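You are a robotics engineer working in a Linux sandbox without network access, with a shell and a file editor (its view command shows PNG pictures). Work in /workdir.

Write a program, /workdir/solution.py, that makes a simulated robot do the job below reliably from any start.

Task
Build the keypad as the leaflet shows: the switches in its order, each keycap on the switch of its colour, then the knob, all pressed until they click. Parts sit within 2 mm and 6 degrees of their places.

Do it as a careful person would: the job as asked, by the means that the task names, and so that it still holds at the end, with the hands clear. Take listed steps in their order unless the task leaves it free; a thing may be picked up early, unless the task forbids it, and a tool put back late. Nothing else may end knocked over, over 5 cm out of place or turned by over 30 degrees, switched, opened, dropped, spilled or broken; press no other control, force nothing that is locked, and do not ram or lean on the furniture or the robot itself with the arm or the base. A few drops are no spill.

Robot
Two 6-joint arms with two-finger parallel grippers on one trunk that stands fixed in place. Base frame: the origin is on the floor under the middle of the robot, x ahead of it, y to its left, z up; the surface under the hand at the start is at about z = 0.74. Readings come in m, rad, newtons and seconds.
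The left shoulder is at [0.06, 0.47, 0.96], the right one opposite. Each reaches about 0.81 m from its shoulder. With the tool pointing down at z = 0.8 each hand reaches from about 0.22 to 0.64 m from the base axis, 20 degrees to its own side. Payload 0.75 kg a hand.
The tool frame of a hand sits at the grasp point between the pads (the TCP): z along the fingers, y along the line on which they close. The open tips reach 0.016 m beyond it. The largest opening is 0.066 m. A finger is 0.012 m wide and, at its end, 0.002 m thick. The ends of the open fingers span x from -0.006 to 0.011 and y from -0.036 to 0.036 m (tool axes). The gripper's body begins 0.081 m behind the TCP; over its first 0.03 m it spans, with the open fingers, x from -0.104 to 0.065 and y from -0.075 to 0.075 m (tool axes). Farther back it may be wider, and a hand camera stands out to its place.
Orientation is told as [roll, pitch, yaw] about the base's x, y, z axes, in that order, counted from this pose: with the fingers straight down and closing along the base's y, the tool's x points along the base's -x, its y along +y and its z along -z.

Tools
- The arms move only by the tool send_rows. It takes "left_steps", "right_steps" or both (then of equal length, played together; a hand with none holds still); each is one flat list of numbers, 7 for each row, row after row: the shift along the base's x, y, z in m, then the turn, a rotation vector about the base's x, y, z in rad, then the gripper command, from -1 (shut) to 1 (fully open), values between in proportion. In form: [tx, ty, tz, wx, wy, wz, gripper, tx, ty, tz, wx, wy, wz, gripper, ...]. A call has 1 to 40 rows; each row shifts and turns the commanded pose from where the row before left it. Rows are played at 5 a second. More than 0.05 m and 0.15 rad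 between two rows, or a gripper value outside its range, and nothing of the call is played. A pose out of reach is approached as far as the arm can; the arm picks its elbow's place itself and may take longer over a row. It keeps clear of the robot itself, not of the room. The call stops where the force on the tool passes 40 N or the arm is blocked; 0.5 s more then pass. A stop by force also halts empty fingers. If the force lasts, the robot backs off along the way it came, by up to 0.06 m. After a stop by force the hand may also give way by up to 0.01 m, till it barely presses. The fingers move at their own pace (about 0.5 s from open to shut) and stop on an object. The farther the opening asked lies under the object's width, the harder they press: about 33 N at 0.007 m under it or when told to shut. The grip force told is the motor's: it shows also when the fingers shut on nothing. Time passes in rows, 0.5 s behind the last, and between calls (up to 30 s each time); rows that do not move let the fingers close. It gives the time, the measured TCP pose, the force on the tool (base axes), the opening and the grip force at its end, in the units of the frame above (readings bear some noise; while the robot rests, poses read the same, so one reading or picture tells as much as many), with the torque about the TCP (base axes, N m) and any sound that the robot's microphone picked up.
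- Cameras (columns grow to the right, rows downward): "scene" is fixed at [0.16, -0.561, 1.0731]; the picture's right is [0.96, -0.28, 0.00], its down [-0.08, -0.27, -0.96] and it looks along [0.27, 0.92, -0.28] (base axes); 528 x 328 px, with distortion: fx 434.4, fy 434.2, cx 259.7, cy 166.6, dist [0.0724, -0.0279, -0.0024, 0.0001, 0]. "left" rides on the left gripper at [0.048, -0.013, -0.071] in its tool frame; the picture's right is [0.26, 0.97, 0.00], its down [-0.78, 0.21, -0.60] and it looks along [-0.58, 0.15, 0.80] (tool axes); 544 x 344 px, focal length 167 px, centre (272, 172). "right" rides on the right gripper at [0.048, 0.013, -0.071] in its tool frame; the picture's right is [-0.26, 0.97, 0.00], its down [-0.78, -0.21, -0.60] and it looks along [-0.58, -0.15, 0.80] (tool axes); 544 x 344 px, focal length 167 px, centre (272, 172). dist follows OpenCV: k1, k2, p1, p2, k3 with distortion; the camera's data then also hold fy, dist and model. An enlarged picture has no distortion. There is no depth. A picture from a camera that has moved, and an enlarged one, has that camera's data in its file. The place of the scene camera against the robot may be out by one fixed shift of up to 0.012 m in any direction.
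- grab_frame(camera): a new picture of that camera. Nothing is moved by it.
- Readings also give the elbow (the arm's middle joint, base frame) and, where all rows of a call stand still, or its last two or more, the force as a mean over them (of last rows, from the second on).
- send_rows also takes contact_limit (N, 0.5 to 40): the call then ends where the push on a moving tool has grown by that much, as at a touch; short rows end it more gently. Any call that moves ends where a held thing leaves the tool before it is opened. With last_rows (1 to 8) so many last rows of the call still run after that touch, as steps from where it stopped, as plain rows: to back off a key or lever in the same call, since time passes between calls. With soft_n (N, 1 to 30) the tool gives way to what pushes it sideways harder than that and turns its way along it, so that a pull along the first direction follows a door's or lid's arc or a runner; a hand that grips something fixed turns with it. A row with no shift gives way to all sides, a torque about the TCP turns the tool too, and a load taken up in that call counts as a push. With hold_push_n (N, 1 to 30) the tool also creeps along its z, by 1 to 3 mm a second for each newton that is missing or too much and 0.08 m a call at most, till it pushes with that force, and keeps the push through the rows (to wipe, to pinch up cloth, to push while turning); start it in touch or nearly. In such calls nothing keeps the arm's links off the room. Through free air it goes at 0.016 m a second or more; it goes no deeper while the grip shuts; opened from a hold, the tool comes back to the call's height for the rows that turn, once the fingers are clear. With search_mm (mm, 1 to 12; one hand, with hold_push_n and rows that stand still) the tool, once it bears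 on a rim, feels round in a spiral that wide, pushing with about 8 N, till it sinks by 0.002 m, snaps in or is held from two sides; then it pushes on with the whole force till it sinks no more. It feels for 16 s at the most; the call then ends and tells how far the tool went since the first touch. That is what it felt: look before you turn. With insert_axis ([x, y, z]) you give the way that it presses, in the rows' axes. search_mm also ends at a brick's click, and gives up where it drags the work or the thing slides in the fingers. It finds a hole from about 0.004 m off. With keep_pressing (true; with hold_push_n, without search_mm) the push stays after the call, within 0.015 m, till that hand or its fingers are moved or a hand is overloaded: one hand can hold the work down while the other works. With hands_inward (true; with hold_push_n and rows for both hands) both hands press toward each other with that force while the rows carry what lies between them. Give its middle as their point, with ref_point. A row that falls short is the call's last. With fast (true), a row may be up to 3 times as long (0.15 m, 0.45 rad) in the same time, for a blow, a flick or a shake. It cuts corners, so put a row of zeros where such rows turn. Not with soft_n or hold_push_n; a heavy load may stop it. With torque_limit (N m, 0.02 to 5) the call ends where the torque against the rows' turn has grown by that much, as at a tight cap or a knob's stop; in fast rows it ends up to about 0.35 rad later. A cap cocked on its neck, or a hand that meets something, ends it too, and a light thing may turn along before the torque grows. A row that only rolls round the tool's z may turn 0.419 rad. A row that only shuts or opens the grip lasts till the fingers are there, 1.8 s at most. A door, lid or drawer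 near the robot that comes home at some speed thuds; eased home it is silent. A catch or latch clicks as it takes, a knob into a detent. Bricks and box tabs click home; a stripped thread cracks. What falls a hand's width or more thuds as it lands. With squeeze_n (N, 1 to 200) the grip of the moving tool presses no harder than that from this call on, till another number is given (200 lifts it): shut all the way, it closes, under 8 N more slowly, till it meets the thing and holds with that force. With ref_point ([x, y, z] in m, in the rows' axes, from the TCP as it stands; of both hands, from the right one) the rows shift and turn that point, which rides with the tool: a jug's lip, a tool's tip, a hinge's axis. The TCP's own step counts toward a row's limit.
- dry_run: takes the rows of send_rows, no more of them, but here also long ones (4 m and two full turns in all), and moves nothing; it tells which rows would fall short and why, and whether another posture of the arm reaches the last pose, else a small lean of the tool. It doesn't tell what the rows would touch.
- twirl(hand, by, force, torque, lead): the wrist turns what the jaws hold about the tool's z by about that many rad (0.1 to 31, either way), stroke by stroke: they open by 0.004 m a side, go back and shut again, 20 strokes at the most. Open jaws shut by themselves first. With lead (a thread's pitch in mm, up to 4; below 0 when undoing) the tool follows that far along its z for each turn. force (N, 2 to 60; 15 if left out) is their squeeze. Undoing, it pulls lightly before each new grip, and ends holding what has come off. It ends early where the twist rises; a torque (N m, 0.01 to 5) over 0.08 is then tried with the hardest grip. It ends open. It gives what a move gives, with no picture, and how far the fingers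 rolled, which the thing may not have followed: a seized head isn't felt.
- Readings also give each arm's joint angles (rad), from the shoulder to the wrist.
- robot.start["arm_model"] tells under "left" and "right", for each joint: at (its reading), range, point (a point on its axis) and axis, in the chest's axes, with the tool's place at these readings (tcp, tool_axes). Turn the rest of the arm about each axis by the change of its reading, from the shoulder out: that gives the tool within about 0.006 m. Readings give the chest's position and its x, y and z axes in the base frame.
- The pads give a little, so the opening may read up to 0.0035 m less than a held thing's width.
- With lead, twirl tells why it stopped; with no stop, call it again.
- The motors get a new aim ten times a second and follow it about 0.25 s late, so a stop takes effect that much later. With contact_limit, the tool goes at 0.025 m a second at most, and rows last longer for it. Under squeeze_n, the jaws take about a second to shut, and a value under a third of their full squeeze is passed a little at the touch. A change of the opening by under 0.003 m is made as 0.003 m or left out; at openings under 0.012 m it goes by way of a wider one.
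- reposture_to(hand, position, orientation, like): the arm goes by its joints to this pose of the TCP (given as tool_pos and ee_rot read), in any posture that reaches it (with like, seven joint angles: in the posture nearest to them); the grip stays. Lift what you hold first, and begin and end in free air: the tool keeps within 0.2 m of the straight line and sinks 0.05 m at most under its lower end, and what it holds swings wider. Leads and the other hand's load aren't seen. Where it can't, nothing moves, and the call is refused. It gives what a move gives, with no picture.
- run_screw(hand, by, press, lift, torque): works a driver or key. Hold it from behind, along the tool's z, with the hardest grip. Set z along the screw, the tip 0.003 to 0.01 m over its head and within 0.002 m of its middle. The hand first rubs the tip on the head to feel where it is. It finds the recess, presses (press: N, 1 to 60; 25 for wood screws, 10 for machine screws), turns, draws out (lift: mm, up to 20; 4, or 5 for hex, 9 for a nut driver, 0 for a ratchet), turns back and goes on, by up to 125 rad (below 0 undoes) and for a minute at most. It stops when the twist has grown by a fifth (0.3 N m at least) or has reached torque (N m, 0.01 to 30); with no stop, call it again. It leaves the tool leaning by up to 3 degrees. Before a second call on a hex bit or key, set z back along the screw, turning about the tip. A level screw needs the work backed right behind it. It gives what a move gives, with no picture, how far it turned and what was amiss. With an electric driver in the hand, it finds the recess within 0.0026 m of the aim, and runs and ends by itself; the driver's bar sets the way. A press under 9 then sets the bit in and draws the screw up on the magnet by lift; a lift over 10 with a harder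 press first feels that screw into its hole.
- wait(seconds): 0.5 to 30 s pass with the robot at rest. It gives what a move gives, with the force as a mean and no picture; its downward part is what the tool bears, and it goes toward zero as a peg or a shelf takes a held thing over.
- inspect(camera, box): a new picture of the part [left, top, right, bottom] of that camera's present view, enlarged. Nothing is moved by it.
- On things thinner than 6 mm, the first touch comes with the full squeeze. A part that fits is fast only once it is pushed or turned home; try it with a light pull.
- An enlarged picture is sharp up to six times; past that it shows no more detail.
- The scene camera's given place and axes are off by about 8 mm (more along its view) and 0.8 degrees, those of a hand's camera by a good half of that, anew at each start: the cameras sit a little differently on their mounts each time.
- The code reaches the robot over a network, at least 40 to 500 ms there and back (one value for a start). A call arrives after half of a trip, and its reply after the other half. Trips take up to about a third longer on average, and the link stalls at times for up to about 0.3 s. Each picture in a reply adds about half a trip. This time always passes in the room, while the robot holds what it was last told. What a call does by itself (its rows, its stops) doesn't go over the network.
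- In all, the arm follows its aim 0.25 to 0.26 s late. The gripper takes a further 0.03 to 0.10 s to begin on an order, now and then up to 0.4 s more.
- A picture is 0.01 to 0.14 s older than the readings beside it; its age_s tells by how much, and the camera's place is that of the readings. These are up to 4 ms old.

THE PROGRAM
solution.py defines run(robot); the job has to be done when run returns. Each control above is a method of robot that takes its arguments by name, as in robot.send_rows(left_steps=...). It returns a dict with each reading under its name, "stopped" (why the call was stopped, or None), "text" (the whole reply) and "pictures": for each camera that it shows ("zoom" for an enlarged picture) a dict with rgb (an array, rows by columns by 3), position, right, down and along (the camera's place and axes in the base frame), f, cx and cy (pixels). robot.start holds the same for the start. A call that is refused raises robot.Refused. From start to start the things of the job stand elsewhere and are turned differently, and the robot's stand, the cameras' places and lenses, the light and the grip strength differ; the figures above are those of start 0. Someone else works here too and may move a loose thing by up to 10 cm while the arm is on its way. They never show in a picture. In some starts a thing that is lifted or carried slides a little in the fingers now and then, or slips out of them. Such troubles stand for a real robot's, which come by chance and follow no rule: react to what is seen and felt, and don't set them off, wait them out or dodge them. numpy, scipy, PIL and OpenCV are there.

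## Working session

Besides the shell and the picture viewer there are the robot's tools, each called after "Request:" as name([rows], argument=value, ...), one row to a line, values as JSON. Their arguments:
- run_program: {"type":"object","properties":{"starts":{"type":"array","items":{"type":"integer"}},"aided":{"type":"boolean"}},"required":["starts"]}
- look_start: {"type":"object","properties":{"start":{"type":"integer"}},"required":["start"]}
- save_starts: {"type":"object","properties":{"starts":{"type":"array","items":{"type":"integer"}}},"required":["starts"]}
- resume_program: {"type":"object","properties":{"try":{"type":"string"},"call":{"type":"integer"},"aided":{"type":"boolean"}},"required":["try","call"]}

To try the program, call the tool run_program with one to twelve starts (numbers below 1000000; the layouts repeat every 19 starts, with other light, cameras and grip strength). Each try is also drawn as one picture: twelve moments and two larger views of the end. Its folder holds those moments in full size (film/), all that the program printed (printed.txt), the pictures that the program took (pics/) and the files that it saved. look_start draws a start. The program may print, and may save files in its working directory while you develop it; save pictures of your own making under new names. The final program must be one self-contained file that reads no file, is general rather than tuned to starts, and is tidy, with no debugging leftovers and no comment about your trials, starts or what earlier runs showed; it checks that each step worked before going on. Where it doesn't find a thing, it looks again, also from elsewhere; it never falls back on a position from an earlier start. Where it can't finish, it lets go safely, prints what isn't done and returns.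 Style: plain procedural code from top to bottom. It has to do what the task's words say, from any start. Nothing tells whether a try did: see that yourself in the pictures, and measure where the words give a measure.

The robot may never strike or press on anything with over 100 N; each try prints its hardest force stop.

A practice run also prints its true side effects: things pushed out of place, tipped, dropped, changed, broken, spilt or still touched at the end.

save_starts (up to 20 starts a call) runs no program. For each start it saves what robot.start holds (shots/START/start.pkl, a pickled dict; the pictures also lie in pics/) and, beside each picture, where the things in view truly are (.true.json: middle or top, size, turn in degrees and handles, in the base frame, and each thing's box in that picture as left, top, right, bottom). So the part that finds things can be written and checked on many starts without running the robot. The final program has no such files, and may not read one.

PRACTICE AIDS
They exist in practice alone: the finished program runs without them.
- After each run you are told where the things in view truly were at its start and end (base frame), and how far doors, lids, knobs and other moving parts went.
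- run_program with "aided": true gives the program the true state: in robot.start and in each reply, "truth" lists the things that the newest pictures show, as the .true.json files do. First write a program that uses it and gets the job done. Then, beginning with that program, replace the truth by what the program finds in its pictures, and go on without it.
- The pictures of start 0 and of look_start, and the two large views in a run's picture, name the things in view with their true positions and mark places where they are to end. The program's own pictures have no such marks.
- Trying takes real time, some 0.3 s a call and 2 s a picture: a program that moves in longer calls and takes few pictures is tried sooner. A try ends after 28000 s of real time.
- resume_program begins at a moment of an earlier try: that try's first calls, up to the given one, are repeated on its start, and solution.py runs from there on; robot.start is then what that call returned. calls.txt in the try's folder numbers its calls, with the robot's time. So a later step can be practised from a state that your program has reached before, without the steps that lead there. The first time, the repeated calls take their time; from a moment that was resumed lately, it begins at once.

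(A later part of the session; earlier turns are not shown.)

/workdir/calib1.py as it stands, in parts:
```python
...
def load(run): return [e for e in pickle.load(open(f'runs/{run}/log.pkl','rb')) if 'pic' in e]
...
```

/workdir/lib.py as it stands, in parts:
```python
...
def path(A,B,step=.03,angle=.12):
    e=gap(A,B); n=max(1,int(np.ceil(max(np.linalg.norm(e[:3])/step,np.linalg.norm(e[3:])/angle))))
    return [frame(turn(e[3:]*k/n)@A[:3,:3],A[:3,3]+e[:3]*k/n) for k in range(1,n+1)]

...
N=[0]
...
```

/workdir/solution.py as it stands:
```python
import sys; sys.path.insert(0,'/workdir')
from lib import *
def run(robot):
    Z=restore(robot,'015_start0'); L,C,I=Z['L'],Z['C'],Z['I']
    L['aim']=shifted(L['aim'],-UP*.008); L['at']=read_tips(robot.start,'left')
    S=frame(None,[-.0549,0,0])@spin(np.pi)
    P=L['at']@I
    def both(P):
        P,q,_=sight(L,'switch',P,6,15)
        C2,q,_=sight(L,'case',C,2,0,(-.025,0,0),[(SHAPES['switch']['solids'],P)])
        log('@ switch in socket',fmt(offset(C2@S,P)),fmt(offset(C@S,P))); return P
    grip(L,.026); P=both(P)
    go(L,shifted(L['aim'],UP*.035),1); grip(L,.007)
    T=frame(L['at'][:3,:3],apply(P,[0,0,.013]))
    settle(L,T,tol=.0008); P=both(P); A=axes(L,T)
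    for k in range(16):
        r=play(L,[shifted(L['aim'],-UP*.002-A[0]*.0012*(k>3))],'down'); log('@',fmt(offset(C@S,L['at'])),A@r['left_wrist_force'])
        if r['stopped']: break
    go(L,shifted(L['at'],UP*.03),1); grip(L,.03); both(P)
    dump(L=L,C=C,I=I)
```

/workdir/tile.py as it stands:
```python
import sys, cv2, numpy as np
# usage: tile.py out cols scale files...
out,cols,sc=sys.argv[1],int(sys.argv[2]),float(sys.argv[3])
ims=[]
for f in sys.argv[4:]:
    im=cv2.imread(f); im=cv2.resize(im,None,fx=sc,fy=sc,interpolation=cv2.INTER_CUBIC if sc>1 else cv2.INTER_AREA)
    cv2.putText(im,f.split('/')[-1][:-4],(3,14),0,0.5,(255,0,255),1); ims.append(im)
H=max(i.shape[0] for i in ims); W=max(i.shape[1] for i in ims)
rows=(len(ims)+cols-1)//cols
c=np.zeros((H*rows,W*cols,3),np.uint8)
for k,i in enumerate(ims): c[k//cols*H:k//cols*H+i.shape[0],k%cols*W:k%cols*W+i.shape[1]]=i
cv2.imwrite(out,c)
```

View /workdir/tmp/t.png

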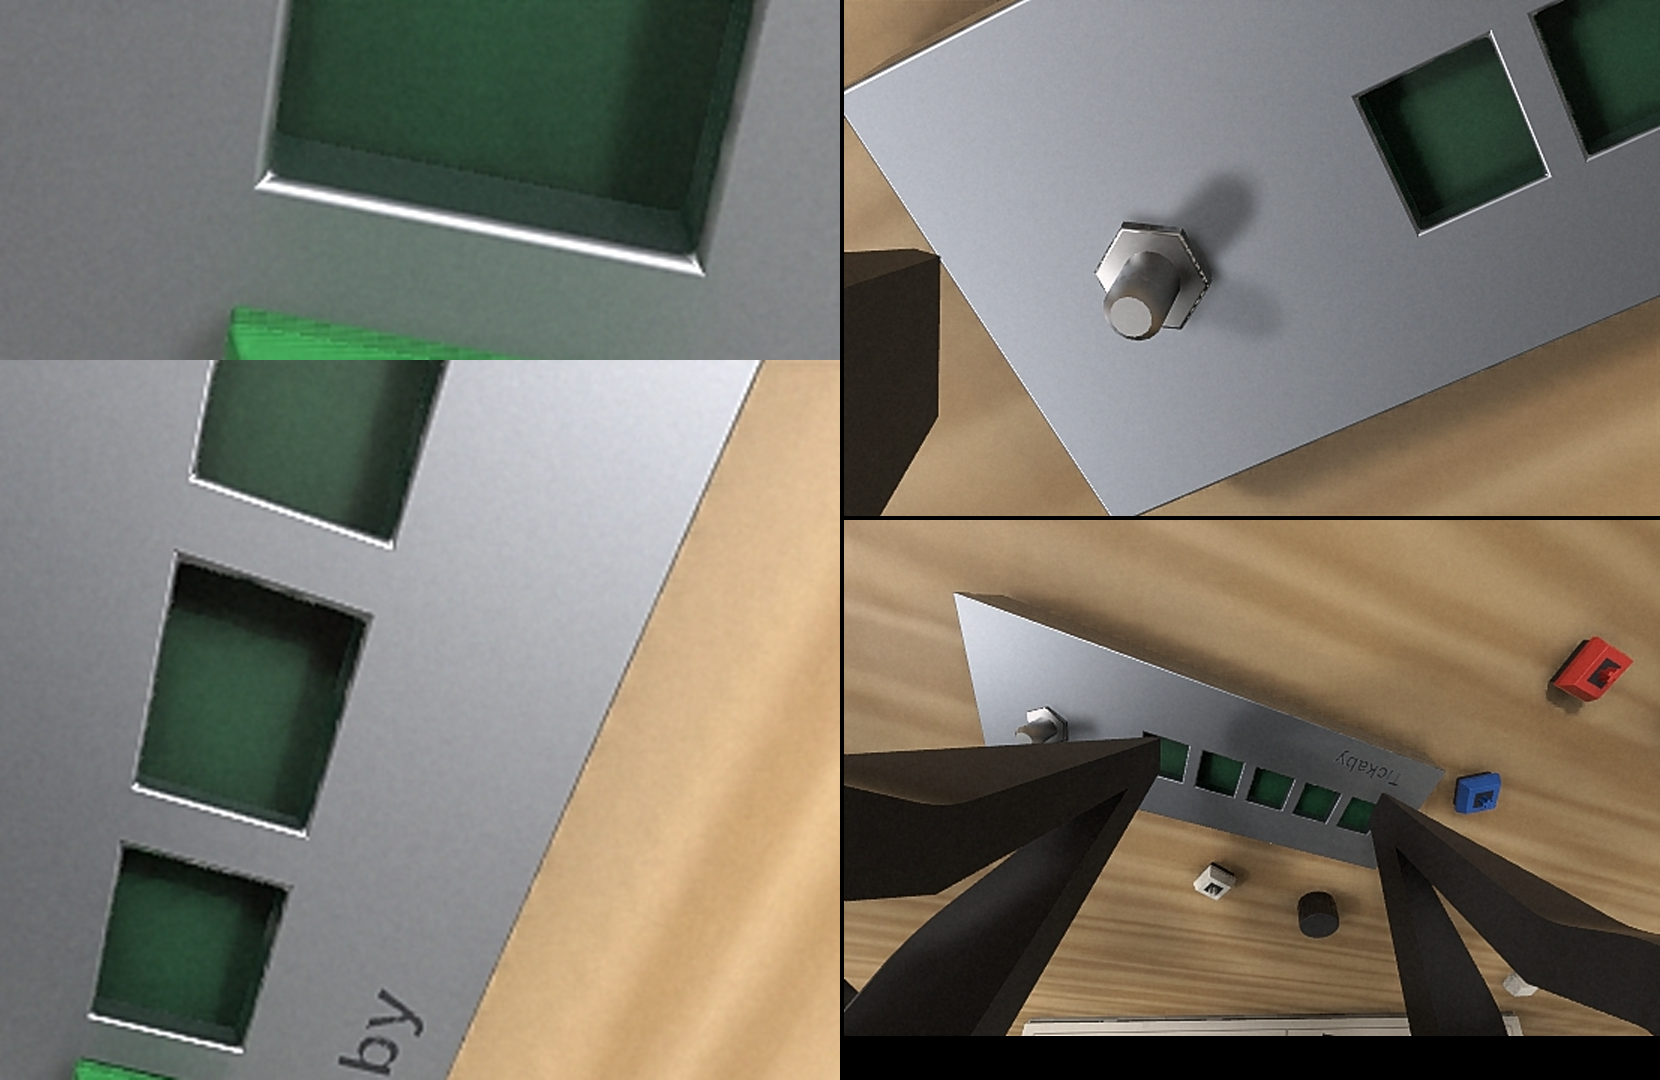

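```bash
mkdir -p /workdir/src && cd /workdir && cat > src/a_geometry.py <<'EOF'
"""Builds the keypad: switches in the leaflet's order, keycaps by colour, then the knob.

Every thing is located by fitting an edge model to enlarged pictures of a hand camera. Poses are 4x4
matrices. A hand's pose is that of its fingertips: z up along the fingers, y along the closing line,
x away from the camera.
"""
import cv2
import numpy as np
from scipy.spatial import ConvexHull
from scipy.spatial.transform import Rotation
from dev import *  #dev

MM = 0.001
UP = np.array([0.0, 0.0, 1.0])
TABLE = 0.74
PLATE = TABLE + 18.5 * MM


# ---------------------------------------------------------------- poses

def frame(rot=None, pos=(0, 0, 0)):
    pose = np.eye(4)
    if rot is not None:
        pose[:3, :3] = rot
    pose[:3, 3] = pos
    return pose


def turn(vector):
    return cv2.Rodrigues(np.asarray(vector, float))[0]


def spin(angle, pos=(0, 0, 0)):
    return frame(turn([0, 0, angle]), pos)


def shifted(pose, shift):
    return frame(pose[:3, :3], pose[:3, 3] + shift)


def inv(pose):
    return frame(pose[:3, :3].T, -pose[:3, :3].T @ pose[:3, 3])


def apply(pose, points):
    return np.asarray(points) @ pose[:3, :3].T + pose[:3, 3]


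def gap(a, b):
    """Shift and turn from pose a to pose b, in the outer axes."""
    return np.r_[b[:3, 3] - a[:3, 3], Rotation.from_matrix(b[:3, :3] @ a[:3, :3].T).as_rotvec()]


def offset(a, b):
    """Shift and turn from pose a to pose b, in the axes of a."""
    return gap(np.eye(4), inv(a) @ b)


def tilt_of(pose):
    """The turn about a level axis that takes the vertical to the pose's z."""
    axis = np.cross(UP, pose[:3, 2])
    size = np.linalg.norm(axis)
    return axis * np.arctan2(size, pose[2, 2]) / max(size, 1e-9)


def yaw_of(pose):
    level = turn(-tilt_of(pose)) @ pose[:3, :3]
    return np.arctan2(level[1, 0], level[0, 0])


def unit(vector):
    return vector / np.linalg.norm(vector)


def wrapped(angle):
    return (angle + np.pi) % (2 * np.pi) - np.pi

EOF
cat > src/b_shapes.py <<'EOF'

# ---------------------------------------------------------------- shapes (sizes in mm)

def box(half_x, half_y, z, x=0.0, y=0.0):
    return np.array([[x + i * half_x, y + j * half_y, z] for i, j in ((1, 1), (-1, 1), (-1, -1), (1, -1))]) * MM


def square(half, z, x=0.0):
    return box(half, half, z, x)


def circle(radius, z, x=0.0, count=32):
    angles = np.arange(count) * 2 * np.pi / count
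    return np.c_[x + radius * np.cos(angles), radius * np.sin(angles), np.full(count, z)] * MM


def solid(*rings):
    """The planes of the convex body around these points."""
    return np.unique(ConvexHull(np.vstack(rings)).equations.round(7), axis=0)


def loop(ring, dark=0):
    """Edges round a ring; dark says that the inside is the darker side."""
    return [(a, b, dark) for a, b in zip(ring, np.roll(ring, -1, axis=0))]


def posts(lower, upper):
    return [(a, b, 0) for a, b in zip(lower, upper)]


def model(edges, solids, piece=2.5 * MM):
    """Cuts edges into short pieces; solids are the bodies that may hide them."""
    pieces, dark = [], []
    for a, b, shade in edges:
        count = round(np.linalg.norm(b - a) / piece)
        cuts = np.linspace(0.06, 0.94, count + 1) if count > 1 else [0.15, 0.85]
        pieces += [(a + (b - a) * s, a + (b - a) * t) for s, t in zip(cuts, cuts[1:])]
        dark += [shade] * (len(cuts) - 1)
    return {"pieces": np.array(pieces), "dark": np.array(dark), "solids": solids}


def switch_shape(hf=7.8, zf=1.78, ht=6.23, zt=6.15, hd=3.6, zs=10.07, arm=2.02, th=0.61):
    foot, waist, top = square(hf, 0), square(hf, zf), square(ht, zt)
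    bars = [(box(x, y, zt), box(x, y, zs)) for x, y in ((arm, th), (th, arm))]
    quarter = np.array([[arm, th, zs], [th, th, zs], [th, arm, zs]]) * MM
    cross = np.vstack([apply(spin(k * np.pi / 2), quarter) for k in range(4)])
    edges = loop(foot) + loop(waist) + loop(top) + posts(waist, top) + loop(square(hd, zt + 0.05), 1) + loop(cross)
    return model(edges, [solid(foot, waist, top), solid(*bars[0]), solid(*bars[1])])


def cap_shape(hf=9.0, hw=8.9, zf=4.6, ht=6.97, zt=11.55):
    foot, waist, top = square(hf, 0), square(hw, zf), square(ht, zt)
    return model(loop(foot) + loop(waist) + loop(top) + posts(foot, waist) + posts(waist, top), [solid(foot, waist, top)])


def knob_shape(r=11.0, h=16.0, rt=11.0):
    foot, top = circle(r, 0), circle(rt, h)
    return model(loop(foot, 1) + loop(top), [solid(foot, top)])


def case_shape(L=76.0, W=25.85, x0=-54.9, hh=7.05, zh=-0.4, xs=56.0, rs=2.1, zs=13.5, y0=-2.0):
    edges = loop(box(L, W, 0, 0, y0)) + loop(circle(rs, zs, xs, 8))
    for k in range(5):
        edges += loop(square(hh, zh, x0 + 19.05 * k), 1)
    return model(edges, [solid(circle(3, 0, xs, 12), circle(3, zs - 2, xs, 12), circle(rs, zs, xs, 12))], 4 * MM)


def finger_shape(width):
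    """The outline of both fingertips as the hand's camera sees them, and the room they take."""
    edges, solids = [], []
    for s in (-1, 1):
        y = width / 2 / MM - 0.1
        near, far, outer = np.array([[-5.1, s * y, 0], [5.1, s * y, 0], [-4.85, s * (y + 1.88), 0]]) * MM
        edges += [(near, far, s), (far, far + 16 * MM * np.array([0.34, 0.09 * s, 1]), s),
                  (outer + 16 * MM * np.array([-0.2, 0.43 * s, 1]), outer, s)]
        solids.append(solid(box(5.6, 1.4, -0.5, 0, s * (y + 1)), box(23, 10, 60, 4, s * (y + 14))))
    return model(edges, []), solids


def joined(placed):
    """One model of several (shape, pose) pairs."""
    return {"pieces": np.vstack([apply(pose, shape["pieces"]) for shape, pose in placed]),
            "dark": np.concatenate([shape["dark"] for shape, _ in placed]),
            "solids": [planes @ inv(pose) for shape, pose in placed for planes in shape["solids"]]}


SHAPES = {"switch": switch_shape(), "cap": cap_shape(), "knob": knob_shape(), "case": case_shape()}
WIDTH = {"switch": 15.6 * MM, "cap": 18 * MM, "knob": 22 * MM}
TOP = {"switch": 10 * MM, "cap": 11.5 * MM, "knob": 16 * MM}
RESTS_AT = {"switch": TABLE + 4.8 * MM, "cap": TABLE, "knob": TABLE, "case": PLATE}
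SEAT = {"switch": 0.0, "cap": 6.2 * MM, "knob": 3 * MM}


def seat_of(kind, place):
    """Where a part belongs, in the case's axes."""
    return frame(None, [(56 if kind == "knob" else -54.9 + 19.05 * place) * MM, 0, SEAT[kind]])


def keypad_shape(seated):
    """The case with the parts that are on it, given as (kind, place) pairs."""
    return joined([(SHAPES["case"], np.eye(4))] + [(SHAPES[kind], seat_of(kind, place)) for kind, place in seated])

EOF
cat > src/c_fit.py <<'EOF'

# ---------------------------------------------------------------- fitting a shape to pictures

def camera_pose(pic):
    u, _, vt = np.linalg.svd(np.array([pic["right"], pic["down"], pic["along"]]).T)
    return frame(u @ vt, pic["position"])


def project(pic, points):
    """Pixels of points given in the camera's axes."""
    return points[..., :2] / np.maximum(points[..., 2:], 1e-4) * pic["f"] + [pic["cx"] - 0.5, pic["cy"] - 0.5]


def hidden(points, solids, eye):
    result = np.zeros(len(points), bool)
    for planes in solids:
        depth = points @ planes[:, :3].T + planes[:, 3] + 0.03 * MM
        rate = (eye - points) @ planes[:, :3].T
        crossing = -depth / np.where(np.abs(rate) < 1e-12, 1e-12, rate)
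        result |= np.where(rate < 0, crossing, 0).max(axis=1) < np.where(rate >= 0, crossing, 1).min(axis=1).clip(max=1)
    return result


def visible(pic, shape, pose):
    """The pieces that show in a picture, and the pixels of their ends."""
    ends = apply(pose, shape["pieces"])
    pixels = project(pic, ends)
    rows, columns = pic["rgb"].shape[:2]
    inside = ((pixels > 3) & (pixels < [columns - 4, rows - 4])).all(axis=(1, 2)) & (ends[..., 2] > 0.01).all(axis=1)
    index = np.flatnonzero(inside & (np.linalg.norm(pixels[:, 1] - pixels[:, 0], axis=1) > 1))
    covered = hidden(shape["pieces"][index].reshape(-1, 3), shape["solids"], inv(pose)[:3, 3])
    covered |= hidden(ends[index].reshape(-1, 3), pic["in front"], np.zeros(3))
    index = index[~covered.reshape(-1, 2).any(axis=1)]
    return index, pixels[index]


def normals(pixels):
    along = pixels[:, 1] - pixels[:, 0]
    return along[:, ::-1] * [1, -1] / np.linalg.norm(along, axis=1, keepdims=True)


def contrast(change, dark):
    """How strong a change of colour is; none where it runs against the expected shade."""
    return np.linalg.norm(change, axis=-1) * (change.sum(axis=-1) * dark <= 0)


def find_edges(pic, pixels, dark, reach):
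    """For each piece the best edge within reach pixels across it: normal, pixel and strength."""
    normal = normals(pixels)
    steps = np.arange(-reach - 1.5, reach + 1.6, 0.5)
    line = pixels[:, :1] + np.linspace(0, 1, 9)[:, None] * (pixels[:, 1:] - pixels[:, :1])
    grid = (line[:, :, None] + steps[:, None] * normal[:, None, None]).astype(np.float32)
    strip = cv2.remap(pic["smooth"], grid.reshape(-1, len(steps), 2), None, cv2.INTER_LINEAR, borderMode=cv2.BORDER_REPLICATE)
    strip = strip.reshape(len(pixels), 9, len(steps), 3).mean(axis=1)
    slope = contrast(strip[:, 2:] - strip[:, :-2], dark[:, None])
    middle = slope[:, 1:-1]
    score = middle * (middle >= slope[:, :-2]) * (middle > slope[:, 2:]) / (1 + (2 * steps[2:-2] / reach) ** 2)
    best = score.argmax(axis=1)
    a, b, c = (slope[np.arange(len(pixels)), best + k] for k in range(3))
    shift = steps[best + 2] + np.clip(0.25 * (a - c) / np.minimum(a - 2 * b + c, -1e-6), -0.5, 0.5)
    return normal, pixels.mean(axis=1) + normal * shift[:, None], b * (score.max(axis=1) > 0)


def fit(pics, shape, pose, sigma, reaches=(8, 6, 4, 3, 2, 2)):
    """Refines a pose in the camera's axes. Also gives the share of the pieces that lie on an edge."""
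    prior, stiffness = pose, 1 / np.asarray(sigma) ** 2
    for reach in reaches:
        marks = []
        for pic in pics:
            index, pixels = visible(pic, shape, pose)
            if len(index):
                marks.append((pic, shape["pieces"][index].mean(axis=1), *find_edges(pic, pixels, shape["dark"][index], reach)))
        if sum(len(mark[1]) for mark in marks) < 12:
            return prior, 0.0
        for _ in range(4):
            slopes, misses, trusts = [], [], []
            for pic, points, normal, found, strength in marks:
                seen = apply(pose, points)
                slope = np.c_[normal, -(normal * seen[:, :2]).sum(axis=1) / seen[:, 2]] * (pic["f"] / seen[:, 2:]) @ pose[:3, :3]
                slopes.append(np.c_[slope, np.cross(points, slope)])
                misses.append(((found - project(pic, seen)) * normal).sum(axis=1))
                trusts.append(strength ** 2 / (strength ** 2 + 9))
            slope, miss, trust = np.vstack(slopes), np.concatenate(misses), np.concatenate(trusts)
            weight = trust / (1 + (miss / (0.3 * reach)) ** 2)
            step = np.linalg.solve(slope.T @ (slope * weight[:, None]) + np.diag(stiffness),
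                                   slope.T @ (weight * miss) + stiffness * offset(pose, prior))
            pose = pose @ frame(turn(step[3:]), step[:3])
    return pose, float(np.mean(trust * (np.abs(miss) < 1)))


def slide(pic, shape, pose, reach):
    """Slides a shape across the picture, by up to reach pixels, to where its edges match best."""
    index, pixels = visible(pic, shape, pose)
    if len(index) < 12:
        return pose
    image = cv2.copyMakeBorder(cv2.GaussianBlur(pic["smooth"], (0, 0), 1.2), reach, reach, reach, reach, cv2.BORDER_REPLICATE)
    by_u, by_v = cv2.Sobel(image, -1, 1, 0) / 8, cv2.Sobel(image, -1, 0, 1) / 8
    score = 0
    for (u, v), normal, dark in zip(pixels.mean(axis=1).round().astype(int), normals(pixels).tolist(), shape["dark"][index]):
        window = np.s_[v:v + 2 * reach + 1, u:u + 2 * reach + 1]
        strength = contrast(by_u[window] * normal[0] + by_v[window] * normal[1], dark)
        score = score + strength / (strength + 5)
    v, u = np.unravel_index(score.argmax(), score.shape)
    depth = apply(pose, shape["pieces"][index].mean(axis=(0, 1)))[2]
    return shifted(pose, np.array([u - reach, v - reach, 0]) * depth / pic["f"])

EOF
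cat > src/d_arm.py <<'EOF'

# ---------------------------------------------------------------- the arms

JOINTS = [0, 1, 3, 4, 5, 6]
STIFFNESS = np.array([43, 265, 227, 10.4, 37, 10.4])
TIPS = frame(np.diag([-1.0, 1, -1]), [3 * MM, 0, 16 * MM])


def read_tips(reply, name):
    rot = Rotation.from_euler("xyz", reply[name + "_ee_rot"]).as_matrix()
    return frame(rot @ TIPS[:3, :3], reply[name + "_tool_pos"]) @ TIPS


def new_arm(robot, name):
    start = robot.start
    links = start["arm_model"][name]
    chest = frame(np.array(start["chest axes"]).T, start["chest position"])
    u, _, vt = np.linalg.svd(np.array(links["tool_axes"]).T)
    pic = robot.grab_frame(camera=name)["pictures"][name]
    read = read_tips(start, name)
    mount = inv(read) @ camera_pose(pic)
    arm = {"robot": robot, "name": name, "lens": {key: pic[key] for key in ("f", "cx", "cy")},
           "size": np.array(pic["rgb"].shape[1::-1]), "told mount": mount, "mount": mount,
           "zero": np.array(links["at"])[JOINTS], "range": np.array(links["range"])[JOINTS],
           "points": apply(chest, np.array(links["point"])[JOINTS]),
           "axes": [unit(chest[:3, :3] @ axis) for axis in np.array(links["axis"])[JOINTS]],
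           "hand": chest @ frame(u @ vt, links["tcp"]) @ TIPS,
           "aim": read, "side": np.zeros(6), "tilt": np.eye(3), "lift": 0.0, "held": None,
           "opening": start[name + "_grip_width"]}
    arm["joints"] = arm["zero"]
    take_readings(arm, start)
    return arm


def forward(arm, joints):
    """The hand's pose at these joint angles, and how it moves with each."""
    pose, points, axes = np.eye(4), [], []
    for axis, point, angle in zip(arm["axes"], arm["points"], joints - arm["zero"]):
        points.append(apply(pose, point))
        axes.append(pose[:3, :3] @ axis)
        rot = turn(axis * angle)
        pose = pose @ frame(rot, point - rot @ point)
    pose = pose @ arm["hand"]
    return pose, np.vstack([np.cross(axes, pose[:3, 3] - np.array(points)).T, np.transpose(axes)])


def solve(arm, pose, joints):
    """Joint angles for a pose, searched from the given ones, and whether they reach it."""
    for _ in range(20):
        reached, slopes = forward(arm, joints)
        miss = gap(reached, pose)
        if np.abs(miss).max() < 1e-5:
            return joints, True
        step = np.linalg.solve(slopes.T @ slopes + 1e-6 * np.eye(6), slopes.T @ miss)
        joints = joints + step / max(1, np.abs(step).max() / 0.4)
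    return joints, False


def outward(arm, pose):
    return unit((pose[:3, 3] - arm["points"][0]) * [1, 1, 0])


def radius(arm, pose):
    return np.linalg.norm((pose[:3, 3] - arm["points"][0])[:2])


def corrected(arm, read):
    """The readings are tilted and too high or low by what the camera last showed; this takes it out."""
    return frame(arm["tilt"] @ read[:3, :3], read[:3, 3] + arm["lift"] * UP)


def as_read(arm, pose):
    return frame(arm["tilt"].T @ pose[:3, :3], pose[:3, 3] - arm["lift"] * UP)


def hand(arm):
    return corrected(arm, arm["read"])


def take_readings(arm, reply):
    name = arm["name"]
    arm["read"] = read_tips(reply, name)
    arm["joints"] = solve(arm, arm["read"], np.array(reply[name + "_joint angles"])[JOINTS])[0]
    arm["width"] = reply[name + "_grip_width"]
    arm["force"] = np.array(reply.get(name + "_mean force", reply[name + "_wrist_force"]))


def send(arm, aims, **options):
    """Commands the hand through these poses. Tells whether it got through unhindered."""
    rows = [[*gap(a @ inv(TIPS), b @ inv(TIPS)), np.clip(arm["opening"] / 0.033 - 1, -1, 1)]
            for a, b in zip([arm["aim"]] + aims, aims)]
    lag = arm["aim"][:3, 3] - arm["read"][:3, 3]
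    for first in range(0, len(rows), 40):
        steps = [float(value) for row in rows[first:first + 40] for value in row]
        reply = arm["robot"].send_rows(**{arm["name"] + "_steps": steps}, **options)
        take_readings(arm, reply)
        arm["clicked"] = arm.get("clicked") or any(
            line.startswith("heard") and ("snap" in line or "click" in line) for line in reply["text"].splitlines())
        log_move(arm, aims, reply)  #dev
        if reply["stopped"] or "out of reach" in reply["text"]:
            arm["aim"] = arm["read"] if reply["stopped"] else shifted(arm["read"], lag)
            return False
    arm["aim"] = aims[-1]
    return True


def set_opening(arm, opening):
    arm["opening"] = opening
    return send(arm, [arm["aim"]] * 2)


def play(arm, pose):
    """How far each joint trails its command while it moves; the shoulder's grows with its load."""
    return np.array([4.5, 24 * radius(arm, pose), 5.5, 1.5, 2.5, 3]) * 0.001


def sweep(arm, poses, **options):
    """Leads the hand through close-set poses, with each joint's command ahead by its play."""
    joints, side = arm["joints"], arm["side"]
    bias = gap(forward(arm, joints + side * play(arm, arm["read"]))[0], arm["aim"])
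    aims = []
    for pose in poses:
        ahead, reached = solve(arm, as_read(arm, pose), joints)
        if reached:
            side = np.clip(side + (ahead - joints) / 0.002, -1, 1)
            joints = ahead
        aim = forward(arm, joints + side * play(arm, pose))[0]
        aims += line(aims[-1] if aims else arm["aim"], frame(turn(bias[3:]) @ aim[:3, :3], aim[:3, 3] + bias[:3]), 0.045, 0.14)
    arm["side"] = side
    return send(arm, aims + aims[-1:], **options)


def line(a, b, step=0.025, angle=0.11):
    """Evenly set poses from just after a to b."""
    change = gap(a, b)
    count = int(max(np.linalg.norm(change[:3]) / step, np.linalg.norm(change[3:]) / angle)) + 1
    return [frame(turn(change[3:] * s) @ a[:3, :3], a[:3, 3] + change[:3] * s) for s in np.arange(1, count + 1) / count]


def creep(arm, shift):
    """A small shift of the command; the hand follows it closely while no joint turns back."""
    aims = line(arm["aim"], shifted(arm["aim"], shift), 0.004)
    return send(arm, aims + aims[-1:])


def rise(arm, height):
    """Straight up, without the sideways swing that the joints' play would cause."""
    now = hand(arm)
    poses = line(now, shifted(now, 0.004 * UP), 0.002) + line(shifted(now, 0.004 * UP), shifted(now, height * UP), 0.012)
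    return sweep(arm, poses)


def press(arm, limit):
    """Pushes straight down ever harder, till a click is heard or the force is at its limit, and eases off."""
    start, slopes = arm["aim"], forward(arm, arm["joints"])[1]
    per_newton = slopes @ (slopes[:3].T @ -UP / STIFFNESS)
    aims, force = [], 0
    while not arm["clicked"] and arm["force"][2] < limit and force < limit + 15:
        force += np.clip(limit + 1 - arm["force"][2], 2, 4)
        aims.append(frame(turn(per_newton[3:] * force) @ start[:3, :3], start[:3, 3] + per_newton[:3] * force))
        if not send(arm, aims[-1:] * 2):
            return arm["clicked"]
    log("  pressed", arm["clicked"], arm["force"], "cmd", force)  #dev
    send(arm, aims[-2::-2] + [start])
    return arm["clicked"]

EOF
cat > src/e_look.py <<'EOF'

# ---------------------------------------------------------------- looking with a hand's camera

def eye(arm):
    return hand(arm) @ arm["mount"]


def look(arm, point, zoom):
    """An enlarged picture round a point, with the bodies that stand in front: the fingers and what they hold."""
    half = arm["size"] / 2 / zoom
    centre = np.clip(project(arm["lens"], apply(inv(eye(arm)), point)), half + 0.01, arm["size"] - half - 0.01)
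    reply = arm["robot"].inspect(camera=arm["name"], box=[float(value) for value in (*(centre - half), *(centre + half))])
    pic = dict(reply["pictures"]["zoom"])
    arm["read"] = camera_pose(pic) @ inv(arm["told mount"])
    pic["smooth"] = cv2.GaussianBlur(pic["rgb"].astype(np.float32), (0, 0), 0.7)
    bodies = finger_shape(arm["width"])[1]
    if arm["held"]:
        bodies += [planes @ inv(arm["held"]["in hand"]) for planes in SHAPES[arm["held"]["kind"]]["solids"]]
    pic["in front"] = [planes @ arm["mount"] for planes in bodies]
    log_truth(reply)  #dev
    return pic


def calibrate(arm):
    """Finds how the camera really sits on the hand from where it sees the fingertips."""
    pic = look(arm, hand(arm)[:3, 3], 3)
    pic["in front"] = []
    shape = finger_shape(arm["width"])[0]
    fits = [fit([pic], shape, slide(pic, shape, shifted(inv(arm["told mount"]), depth * MM * UP), 75), [0.01] * 3 + [0.002] * 3)
            for depth in (-10, -5, 0, 5, 10)]
    pose, quality = max(fits, key=lambda found: found[1])
    log("calibrate", arm["name"], round(quality, 2), fmt(offset(inv(arm["told mount"]), pose)))  #dev
    show([pic], shape, pose, "fingers")  #dev
    if quality > 0.8:
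        arm["mount"] = inv(pose)
    return quality > 0.8


def stand(arm, kind, seen):
    """Takes a pose in the camera's axes as that of a thing upright on the table, and corrects the readings by it."""
    arm["tilt"] = turn(-tilt_of(eye(arm) @ seen)) @ arm["tilt"]
    arm["lift"] += RESTS_AT[kind] - (eye(arm) @ seen)[2, 3]
    return eye(arm) @ seen


def sight(arm, kind, shape, pose, pics, reach, sigma):
    """Fits a thing that is expected near a pose. Gives its pose, or None."""
    seen = inv(eye(arm)) @ pose
    if reach:
        seen = slide(pics[0], shape, seen, int(reach * pics[0]["f"] / np.linalg.norm(seen[:3, 3])) + 2)
    seen, quality = fit(pics, shape, seen, sigma)
    log("  sight", kind, round(quality, 2), "vs guess", fmt(gap(pose, eye(arm) @ seen)), "tilt", np.degrees(tilt_of(frame(arm["tilt"]))).round(1), round(arm["lift"] * 1000, 1))  #dev
    show(pics, shape, seen, kind)  #dev
    return stand(arm, kind, seen) if quality > 0.45 else None


def sight_part(arm, part, reach):
    pic = look(arm, apply(part["pose"], 0.004 * UP), 6)
    pose = sight(arm, part["kind"], SHAPES[part["kind"]], part["pose"], [pic], reach, [0.004] * 3 + [0.01, 0.01, 0.1])
    if pose is not None:
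        part["pose"] = pose
    return pose is not None


def sight_keypad(arm, world, seat, reach):
    """Fits the case with all that sits on it, from a wide picture and a close one of the given seat."""
    centre = apply(world["case"], seat[:3, 3])
    pics = [look(arm, (centre + world["case"][:3, 3]) / 2, 1.7), look(arm, centre, 4)]
    sigma = [0.004] * 3 + [0.02] * 3 if reach > 0.002 else [0.001] * 3 + [0.002] * 3
    pose = sight(arm, "case", keypad_shape(world["seated"]), world["case"], pics, reach, sigma)
    if pose is not None:
        world["case"] = pose
    return pose is not None


def sight_held(arm):
    """Checks that the part is still between the fingers and measures how it sits there."""
    part = arm["held"]
    shape = SHAPES[part["kind"]]
    if arm["width"] < 0.6 * WIDTH[part["kind"]]:
        return False
    pic = look(arm, apply(hand(arm) @ part["in hand"], 0.004 * UP), 6)
    pic["in front"] = pic["in front"][:2]
    seen = slide(pic, shape, inv(arm["mount"]) @ part["in hand"], 40)
    seen, quality = fit([pic], shape, seen, [0.003] * 3 + [0.01, 0.05, 0.01])
    log("  held", part["kind"], round(quality, 2), fmt(offset(np.eye(4), arm["mount"] @ seen)), "width", arm["width"])  #dev
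    show([pic], shape, seen, "held")  #dev
    if quality > 0.4:
        part["in hand"] = arm["mount"] @ seen
    return quality > 0.4

EOF
cat > dev.py <<'EOF'
import numpy as np, cv2, pickle, sys
np.set_printoptions(precision=2,suppress=True,linewidth=250)
__all__=['log','fmt','log_move','show','log_truth','TRUTH','dump','restore','keep']
OUT=[]; N=[0]; TRUTH={}; G={}
def g(): 
    f=sys._getframe(2); return f.f_globals
def log(*a):
    if not OUT: OUT.append(open('dev.txt','w'))
    print(*a,file=OUT[0],flush=True)
def fmt(e): return np.r_[e[:3]*1000,np.degrees(e[3:])].round(2)
def log_truth(r):
    for t in r.get('truth') or []: TRUTH[t['name']]=t
def log_move(arm,aims,r):
    S=g(); h=arm['name']; log_truth(r)
    extra=[l for l in r['text'].split('\n') if not l.startswith(('left_','right_','time','chest','left joints','right joints','stops so'))]
    log(f"      {sys._getframe(2).f_code.co_name}<{sys._getframe(3).f_code.co_name} {h[0]} t{r['time']:.1f}",'at',(S['hand'](arm)[:3,3]*1000).round(1),'lag',fmt(S['gap'](aims[-1],arm['read'])),'F',arm['force'],'w',round(arm['width']*1000,1),*(['!!',extra] if extra else []))
def overlay(S,pic,shape,pose,k=1):
    im=cv2.resize(pic['rgb'][:,:,::-1],None,fx=k,fy=k,interpolation=cv2.INTER_CUBIC)
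    for a,b in S['visible'](pic,shape,pose)[1]:
        a,b=a*.8+b*.2,a*.2+b*.8
        cv2.line(im,tuple(((a+.5)*k*16-8).astype(int)),tuple(((b+.5)*k*16-8).astype(int)),(255,0,255),1,cv2.LINE_AA,4)
    return im
def show(pics,shape,pose,name):
    S=g(); N[0]+=1
    if not OUT: log()
    log(f'     [{N[0]:03d}]')
    for i,pic in enumerate(pics): cv2.imwrite(f'{N[0]:03d}_{name}{i or ""}.jpg',overlay(S,pic,shape,pose),[cv2.IMWRITE_JPEG_QUALITY,90])
    L=sys._getframe(1).f_locals; arm=L.get('arm')
    with open('fits.pkl','ab') as f:
        pickle.dump(dict(n=N[0],name=name,pose=pose,quality=L.get('quality'),pics=[{**{k:v for k,v in p.items() if k not in('smooth','rgb')},'png':cv2.imencode('.png',p['rgb'])[1]} for p in pics],
            arm=arm and {k:v for k,v in arm.items() if k in('read','mount','tilt','lift','width','name')},kind=L.get('kind') or (L.get('part') or {}).get('kind'),seated=list((sys._getframe(2).f_locals.get('world') or {}).get('seated',[]))),f)
def keep(name,obj): pickle.dump(obj,open(name+'.pkl','wb'))
def strip(o):
    if isinstance(o,dict) and 'arms' in o:
        return {**o,'arms':[{k:v for k,v in a.items() if k!='robot'} for a in o['arms']]}
    return o
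def dump(world,name='state'): pickle.dump(strip(world),open(name+'.pkl','wb'))
def restore(robot,run,name='state'):
    w=pickle.load(open(f'/workdir/runs/{run}/{name}.pkl','rb'))
    for a in w['arms']: a['robot']=robot
    return w
EOF
cat > build.py <<'EOF'
import sys,glob,re
# usage: build.py [final | extra.py]   -> solution.py (and whole.py for offline import)
arg=sys.argv[1] if len(sys.argv)>1 else ''
s=''.join(open(f).read() for f in sorted(glob.glob('/workdir/src/*.py')))
dev=s.replace('from dev import *  #dev',"import sys; sys.path.insert(0,'/workdir')\nfrom dev import *")
open('/workdir/whole.py','w').write(dev)
if arg=='final': out=''.join(l for l in s.splitlines(True) if not l.rstrip().endswith('#dev'))
else: out=dev+(open(arg).read() if arg else '')
open('/workdir/solution.py','w').write(out.rstrip()+'\n')
EOF
cat > show.sh <<'EOF'
#!/bin/bash
# show.sh run pattern...  : tile the overlay pictures
d=$(ls -d runs/${1}* | tail -1); shift; f=""; for p in "$@"; do f="$f $(ls $d/${p}*.jpg)"; done; python3 tile.py tmp/t.png ${COLS:-3} ${SC:-1.0} $f
EOF
cat > exp1.py <<'EOF'

def truth_pose(name):
    t=TRUTH[name]; kind='switch' if 'switch' in name else 'cap' if 'keycap' in name else 'case' if 'case' in name else 'knob'
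    P=spin(np.radians(t['yaw']),[*t['centre'][:2],RESTS_AT[kind]])
    return (P@frame(None,[0,.002,0]) if kind=='case' else P),kind
def slant(arm,goal,sign=1):
    out=outward(arm,goal); return .25*out+.25*sign*np.cross(UP,out)-UP
def run_in(arm,goal,height):
    s=slant(arm,goal); a,b=shifted(goal,-s*(height+.012)),shifted(goal,-s*height)
    sweep(arm,line(hand(arm),a)+line(a,b,.005))
    log('  run-in miss',fmt(gap(b,hand(arm))))
def creep_to(arm,goal,heights):
    s=slant(arm,goal)
    for h in heights:
        creep(arm,(goal[:3,3]-s*h)-hand(arm)[:3,3]); out=outward(arm,goal); e=gap(shifted(goal,-s*h),hand(arm))
        log('  creep',h,np.array([e[:3]@out,e[:3]@np.cross(UP,out),e[2]])*1000,np.degrees(e[3:]),arm['force'])
def pick(arm,name,z):
    P,kind=truth_pose(name); P=max((P@spin(k*np.pi/2) for k in range(4)),key=lambda Q:Q[1,0]+Q[0,0])
    part=dict(kind=kind,pose=P); G=frame(None,[0,0,z]); arm['opening']=WIDTH[kind]+.013
    run_in(arm,shifted(P@G,[0,0,0]),.045); sight_part(arm,part,.008)
    run_in(arm,part['pose']@G,.016); sight_part(arm,part,.002)
    creep_to(arm,part['pose']@G,(.009,.004,.0015,0))
    I=inv(hand(arm))@part['pose']; set_opening(arm,0)
    part['in hand']=frame(None,I[:3,3]*[1,0,1]); arm['held']=part
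    log('before grip',fmt(offset(np.eye(4),I))); sight_held(arm); rise(arm,.055); sight_held(arm); return part
def place(arm,world,part,k,off=(0,0,0),first=.005):
    kind=part['kind']; seat=seat_of(kind,k)@spin(np.pi)
    goal=lambda h=0:shifted(world['case']@seat@inv(part['in hand']),first*UP+np.array(off))
    run_in(arm,goal(),.028); sight_held(arm); sight_keypad(arm,world,seat,.006)
    run_in(arm,goal(),.016); creep_to(arm,goal(),(.011,.007)); sight_keypad(arm,world,seat,0)
    creep_to(arm,goal(),(.004,.002,0)); arm['clicked']=False
    for i in range(9):
        creep(arm,slant(arm,goal())*.0015); log('  down',fmt(offset(world['case']@seat,hand(arm)@part['in hand'])),arm['force'],arm['clicked'])
        if arm['force'][2]>6: break
    press(arm,25); log('  end',fmt(offset(world['case']@seat,hand(arm)@part['in hand'])))
    sight_held(arm); set_opening(arm,WIDTH[kind]+.012); arm['held']=None; rise(arm,.02)
    world['seated'].append((kind,k)); sight_keypad(arm,world,seat,.003); check(arm,world,part,seat); rise(arm,.025)
def check(arm,world,part,seat):
    P=world['case']@seat; pic=look(arm,apply(P,.004*UP),6); sh=SHAPES[part['kind']]
    seen,quality=fit([pic],sh,slide(pic,sh,inv(eye(arm))@P,30),[.004]*3+[.02]*3); show([pic],sh,seen,'check'); log('  CHECK',round(quality,2),fmt(offset(P,eye(arm)@seen)))
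def run(robot):
    log_truth(robot.start); L,R=new_arm(robot,'left'),new_arm(robot,'right'); world=dict(arms=[L,R],seated=[],case=truth_pose('keypad case')[0])
    sweep(R,line(hand(R),spin(0,[.25,-.3,1.05])))
    L['opening']=.04; sweep(L,line(hand(L),spin(0.5,[.42,.3,.83]))); calibrate(L)
    place(L,world,pick(L,'green key switch',.0018),0)
    place(L,world,pick(L,'red key switch',.003),1)
    place(L,world,pick(L,'green keycap',.002),0)
    place(L,world,pick(L,'red keycap',.002),1)
    place(L,world,pick(L,'keypad knob',.006),0,first=.011)
    dump(world)
EOF
python3 build.py exp1.py
```

```text
(no output)
```

Request:
run_program(starts=[0], aided=true)

```text
start 0: the program ran to its end; ended at 255 s after 249 calls; force stops 3, the hardest at 51 N; side effects: none; picture: runs/018_start0/film.png
truly, at the start (base frame, m): keypad case middle [0.396, 0.113, 0.756], turned -94.0 degrees; green key switch middle [0.438, 0.294, 0.748], turned -66.0 degrees; green keycap middle [0.453, 0.225, 0.746], turned -94.0 degrees; red key switch middle [0.333, 0.227, 0.748], turned 85.0 degrees; red keycap middle [0.308, 0.415, 0.746], turned -62.0 degrees; white key switch middle [0.465, 0.118, 0.748], turned 155.0 degrees; white keycap middle [0.523, 0.367, 0.746], turned -74.0 degrees; blue key switch middle [0.385, 0.219, 0.748], turned 118.0 degrees; blue keycap middle [0.335, 0.294, 0.746], turned 16.0 degrees; yellow key switch middle [0.469, -0.069, 0.748], turned -143.0 degrees; yellow keycap middle [0.285, 0.26, 0.746], turned 0.0 degrees; keypad knob middle [0.476, 0.178, 0.748], turned 121.0 degrees; keypad leaflet middle [0.711, 0.221, 0.873], turned -78.0 degrees
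truly, at the end (base frame, m): keypad case middle [0.341, 0.165, 0.763], turned -102.0 degrees; green key switch middle [0.385, 0.313, 0.747], turned -139.0 degrees; green keycap middle [0.404, 0.175, 0.746], turned -94.0 degrees; red keycap middle [0.403, 0.154, 0.746], turned -4.0 degrees; white key switch middle [0.465, 0.118, 0.748], turned 155.0 degrees; white keycap middle [0.523, 0.367, 0.746], turned -74.0 degrees; blue key switch middle [0.385, 0.219, 0.748], turned 118.0 degrees; blue keycap middle [0.335, 0.294, 0.746], turned 16.0 degrees; yellow key switch middle [0.469, -0.069, 0.748], turned -143.0 degrees; yellow keycap middle [0.285, 0.26, 0.746], turned 0.0 degrees; keypad knob middle [0.394, 0.063, 0.748], turned 176.0 degrees; keypad leaflet middle [0.711, 0.221, 0.873], turned -78.0 degrees; speaker volume knob middle [0.625, -0.445, 0.91], turned to 0.0 degrees (shut 0.0, open 270.0)
truly, parts that move: speaker volume knob turns from 0 (shut) to 270 (open) degrees: 0 at the start, 0 to 0 on the way, 0 at the end
```

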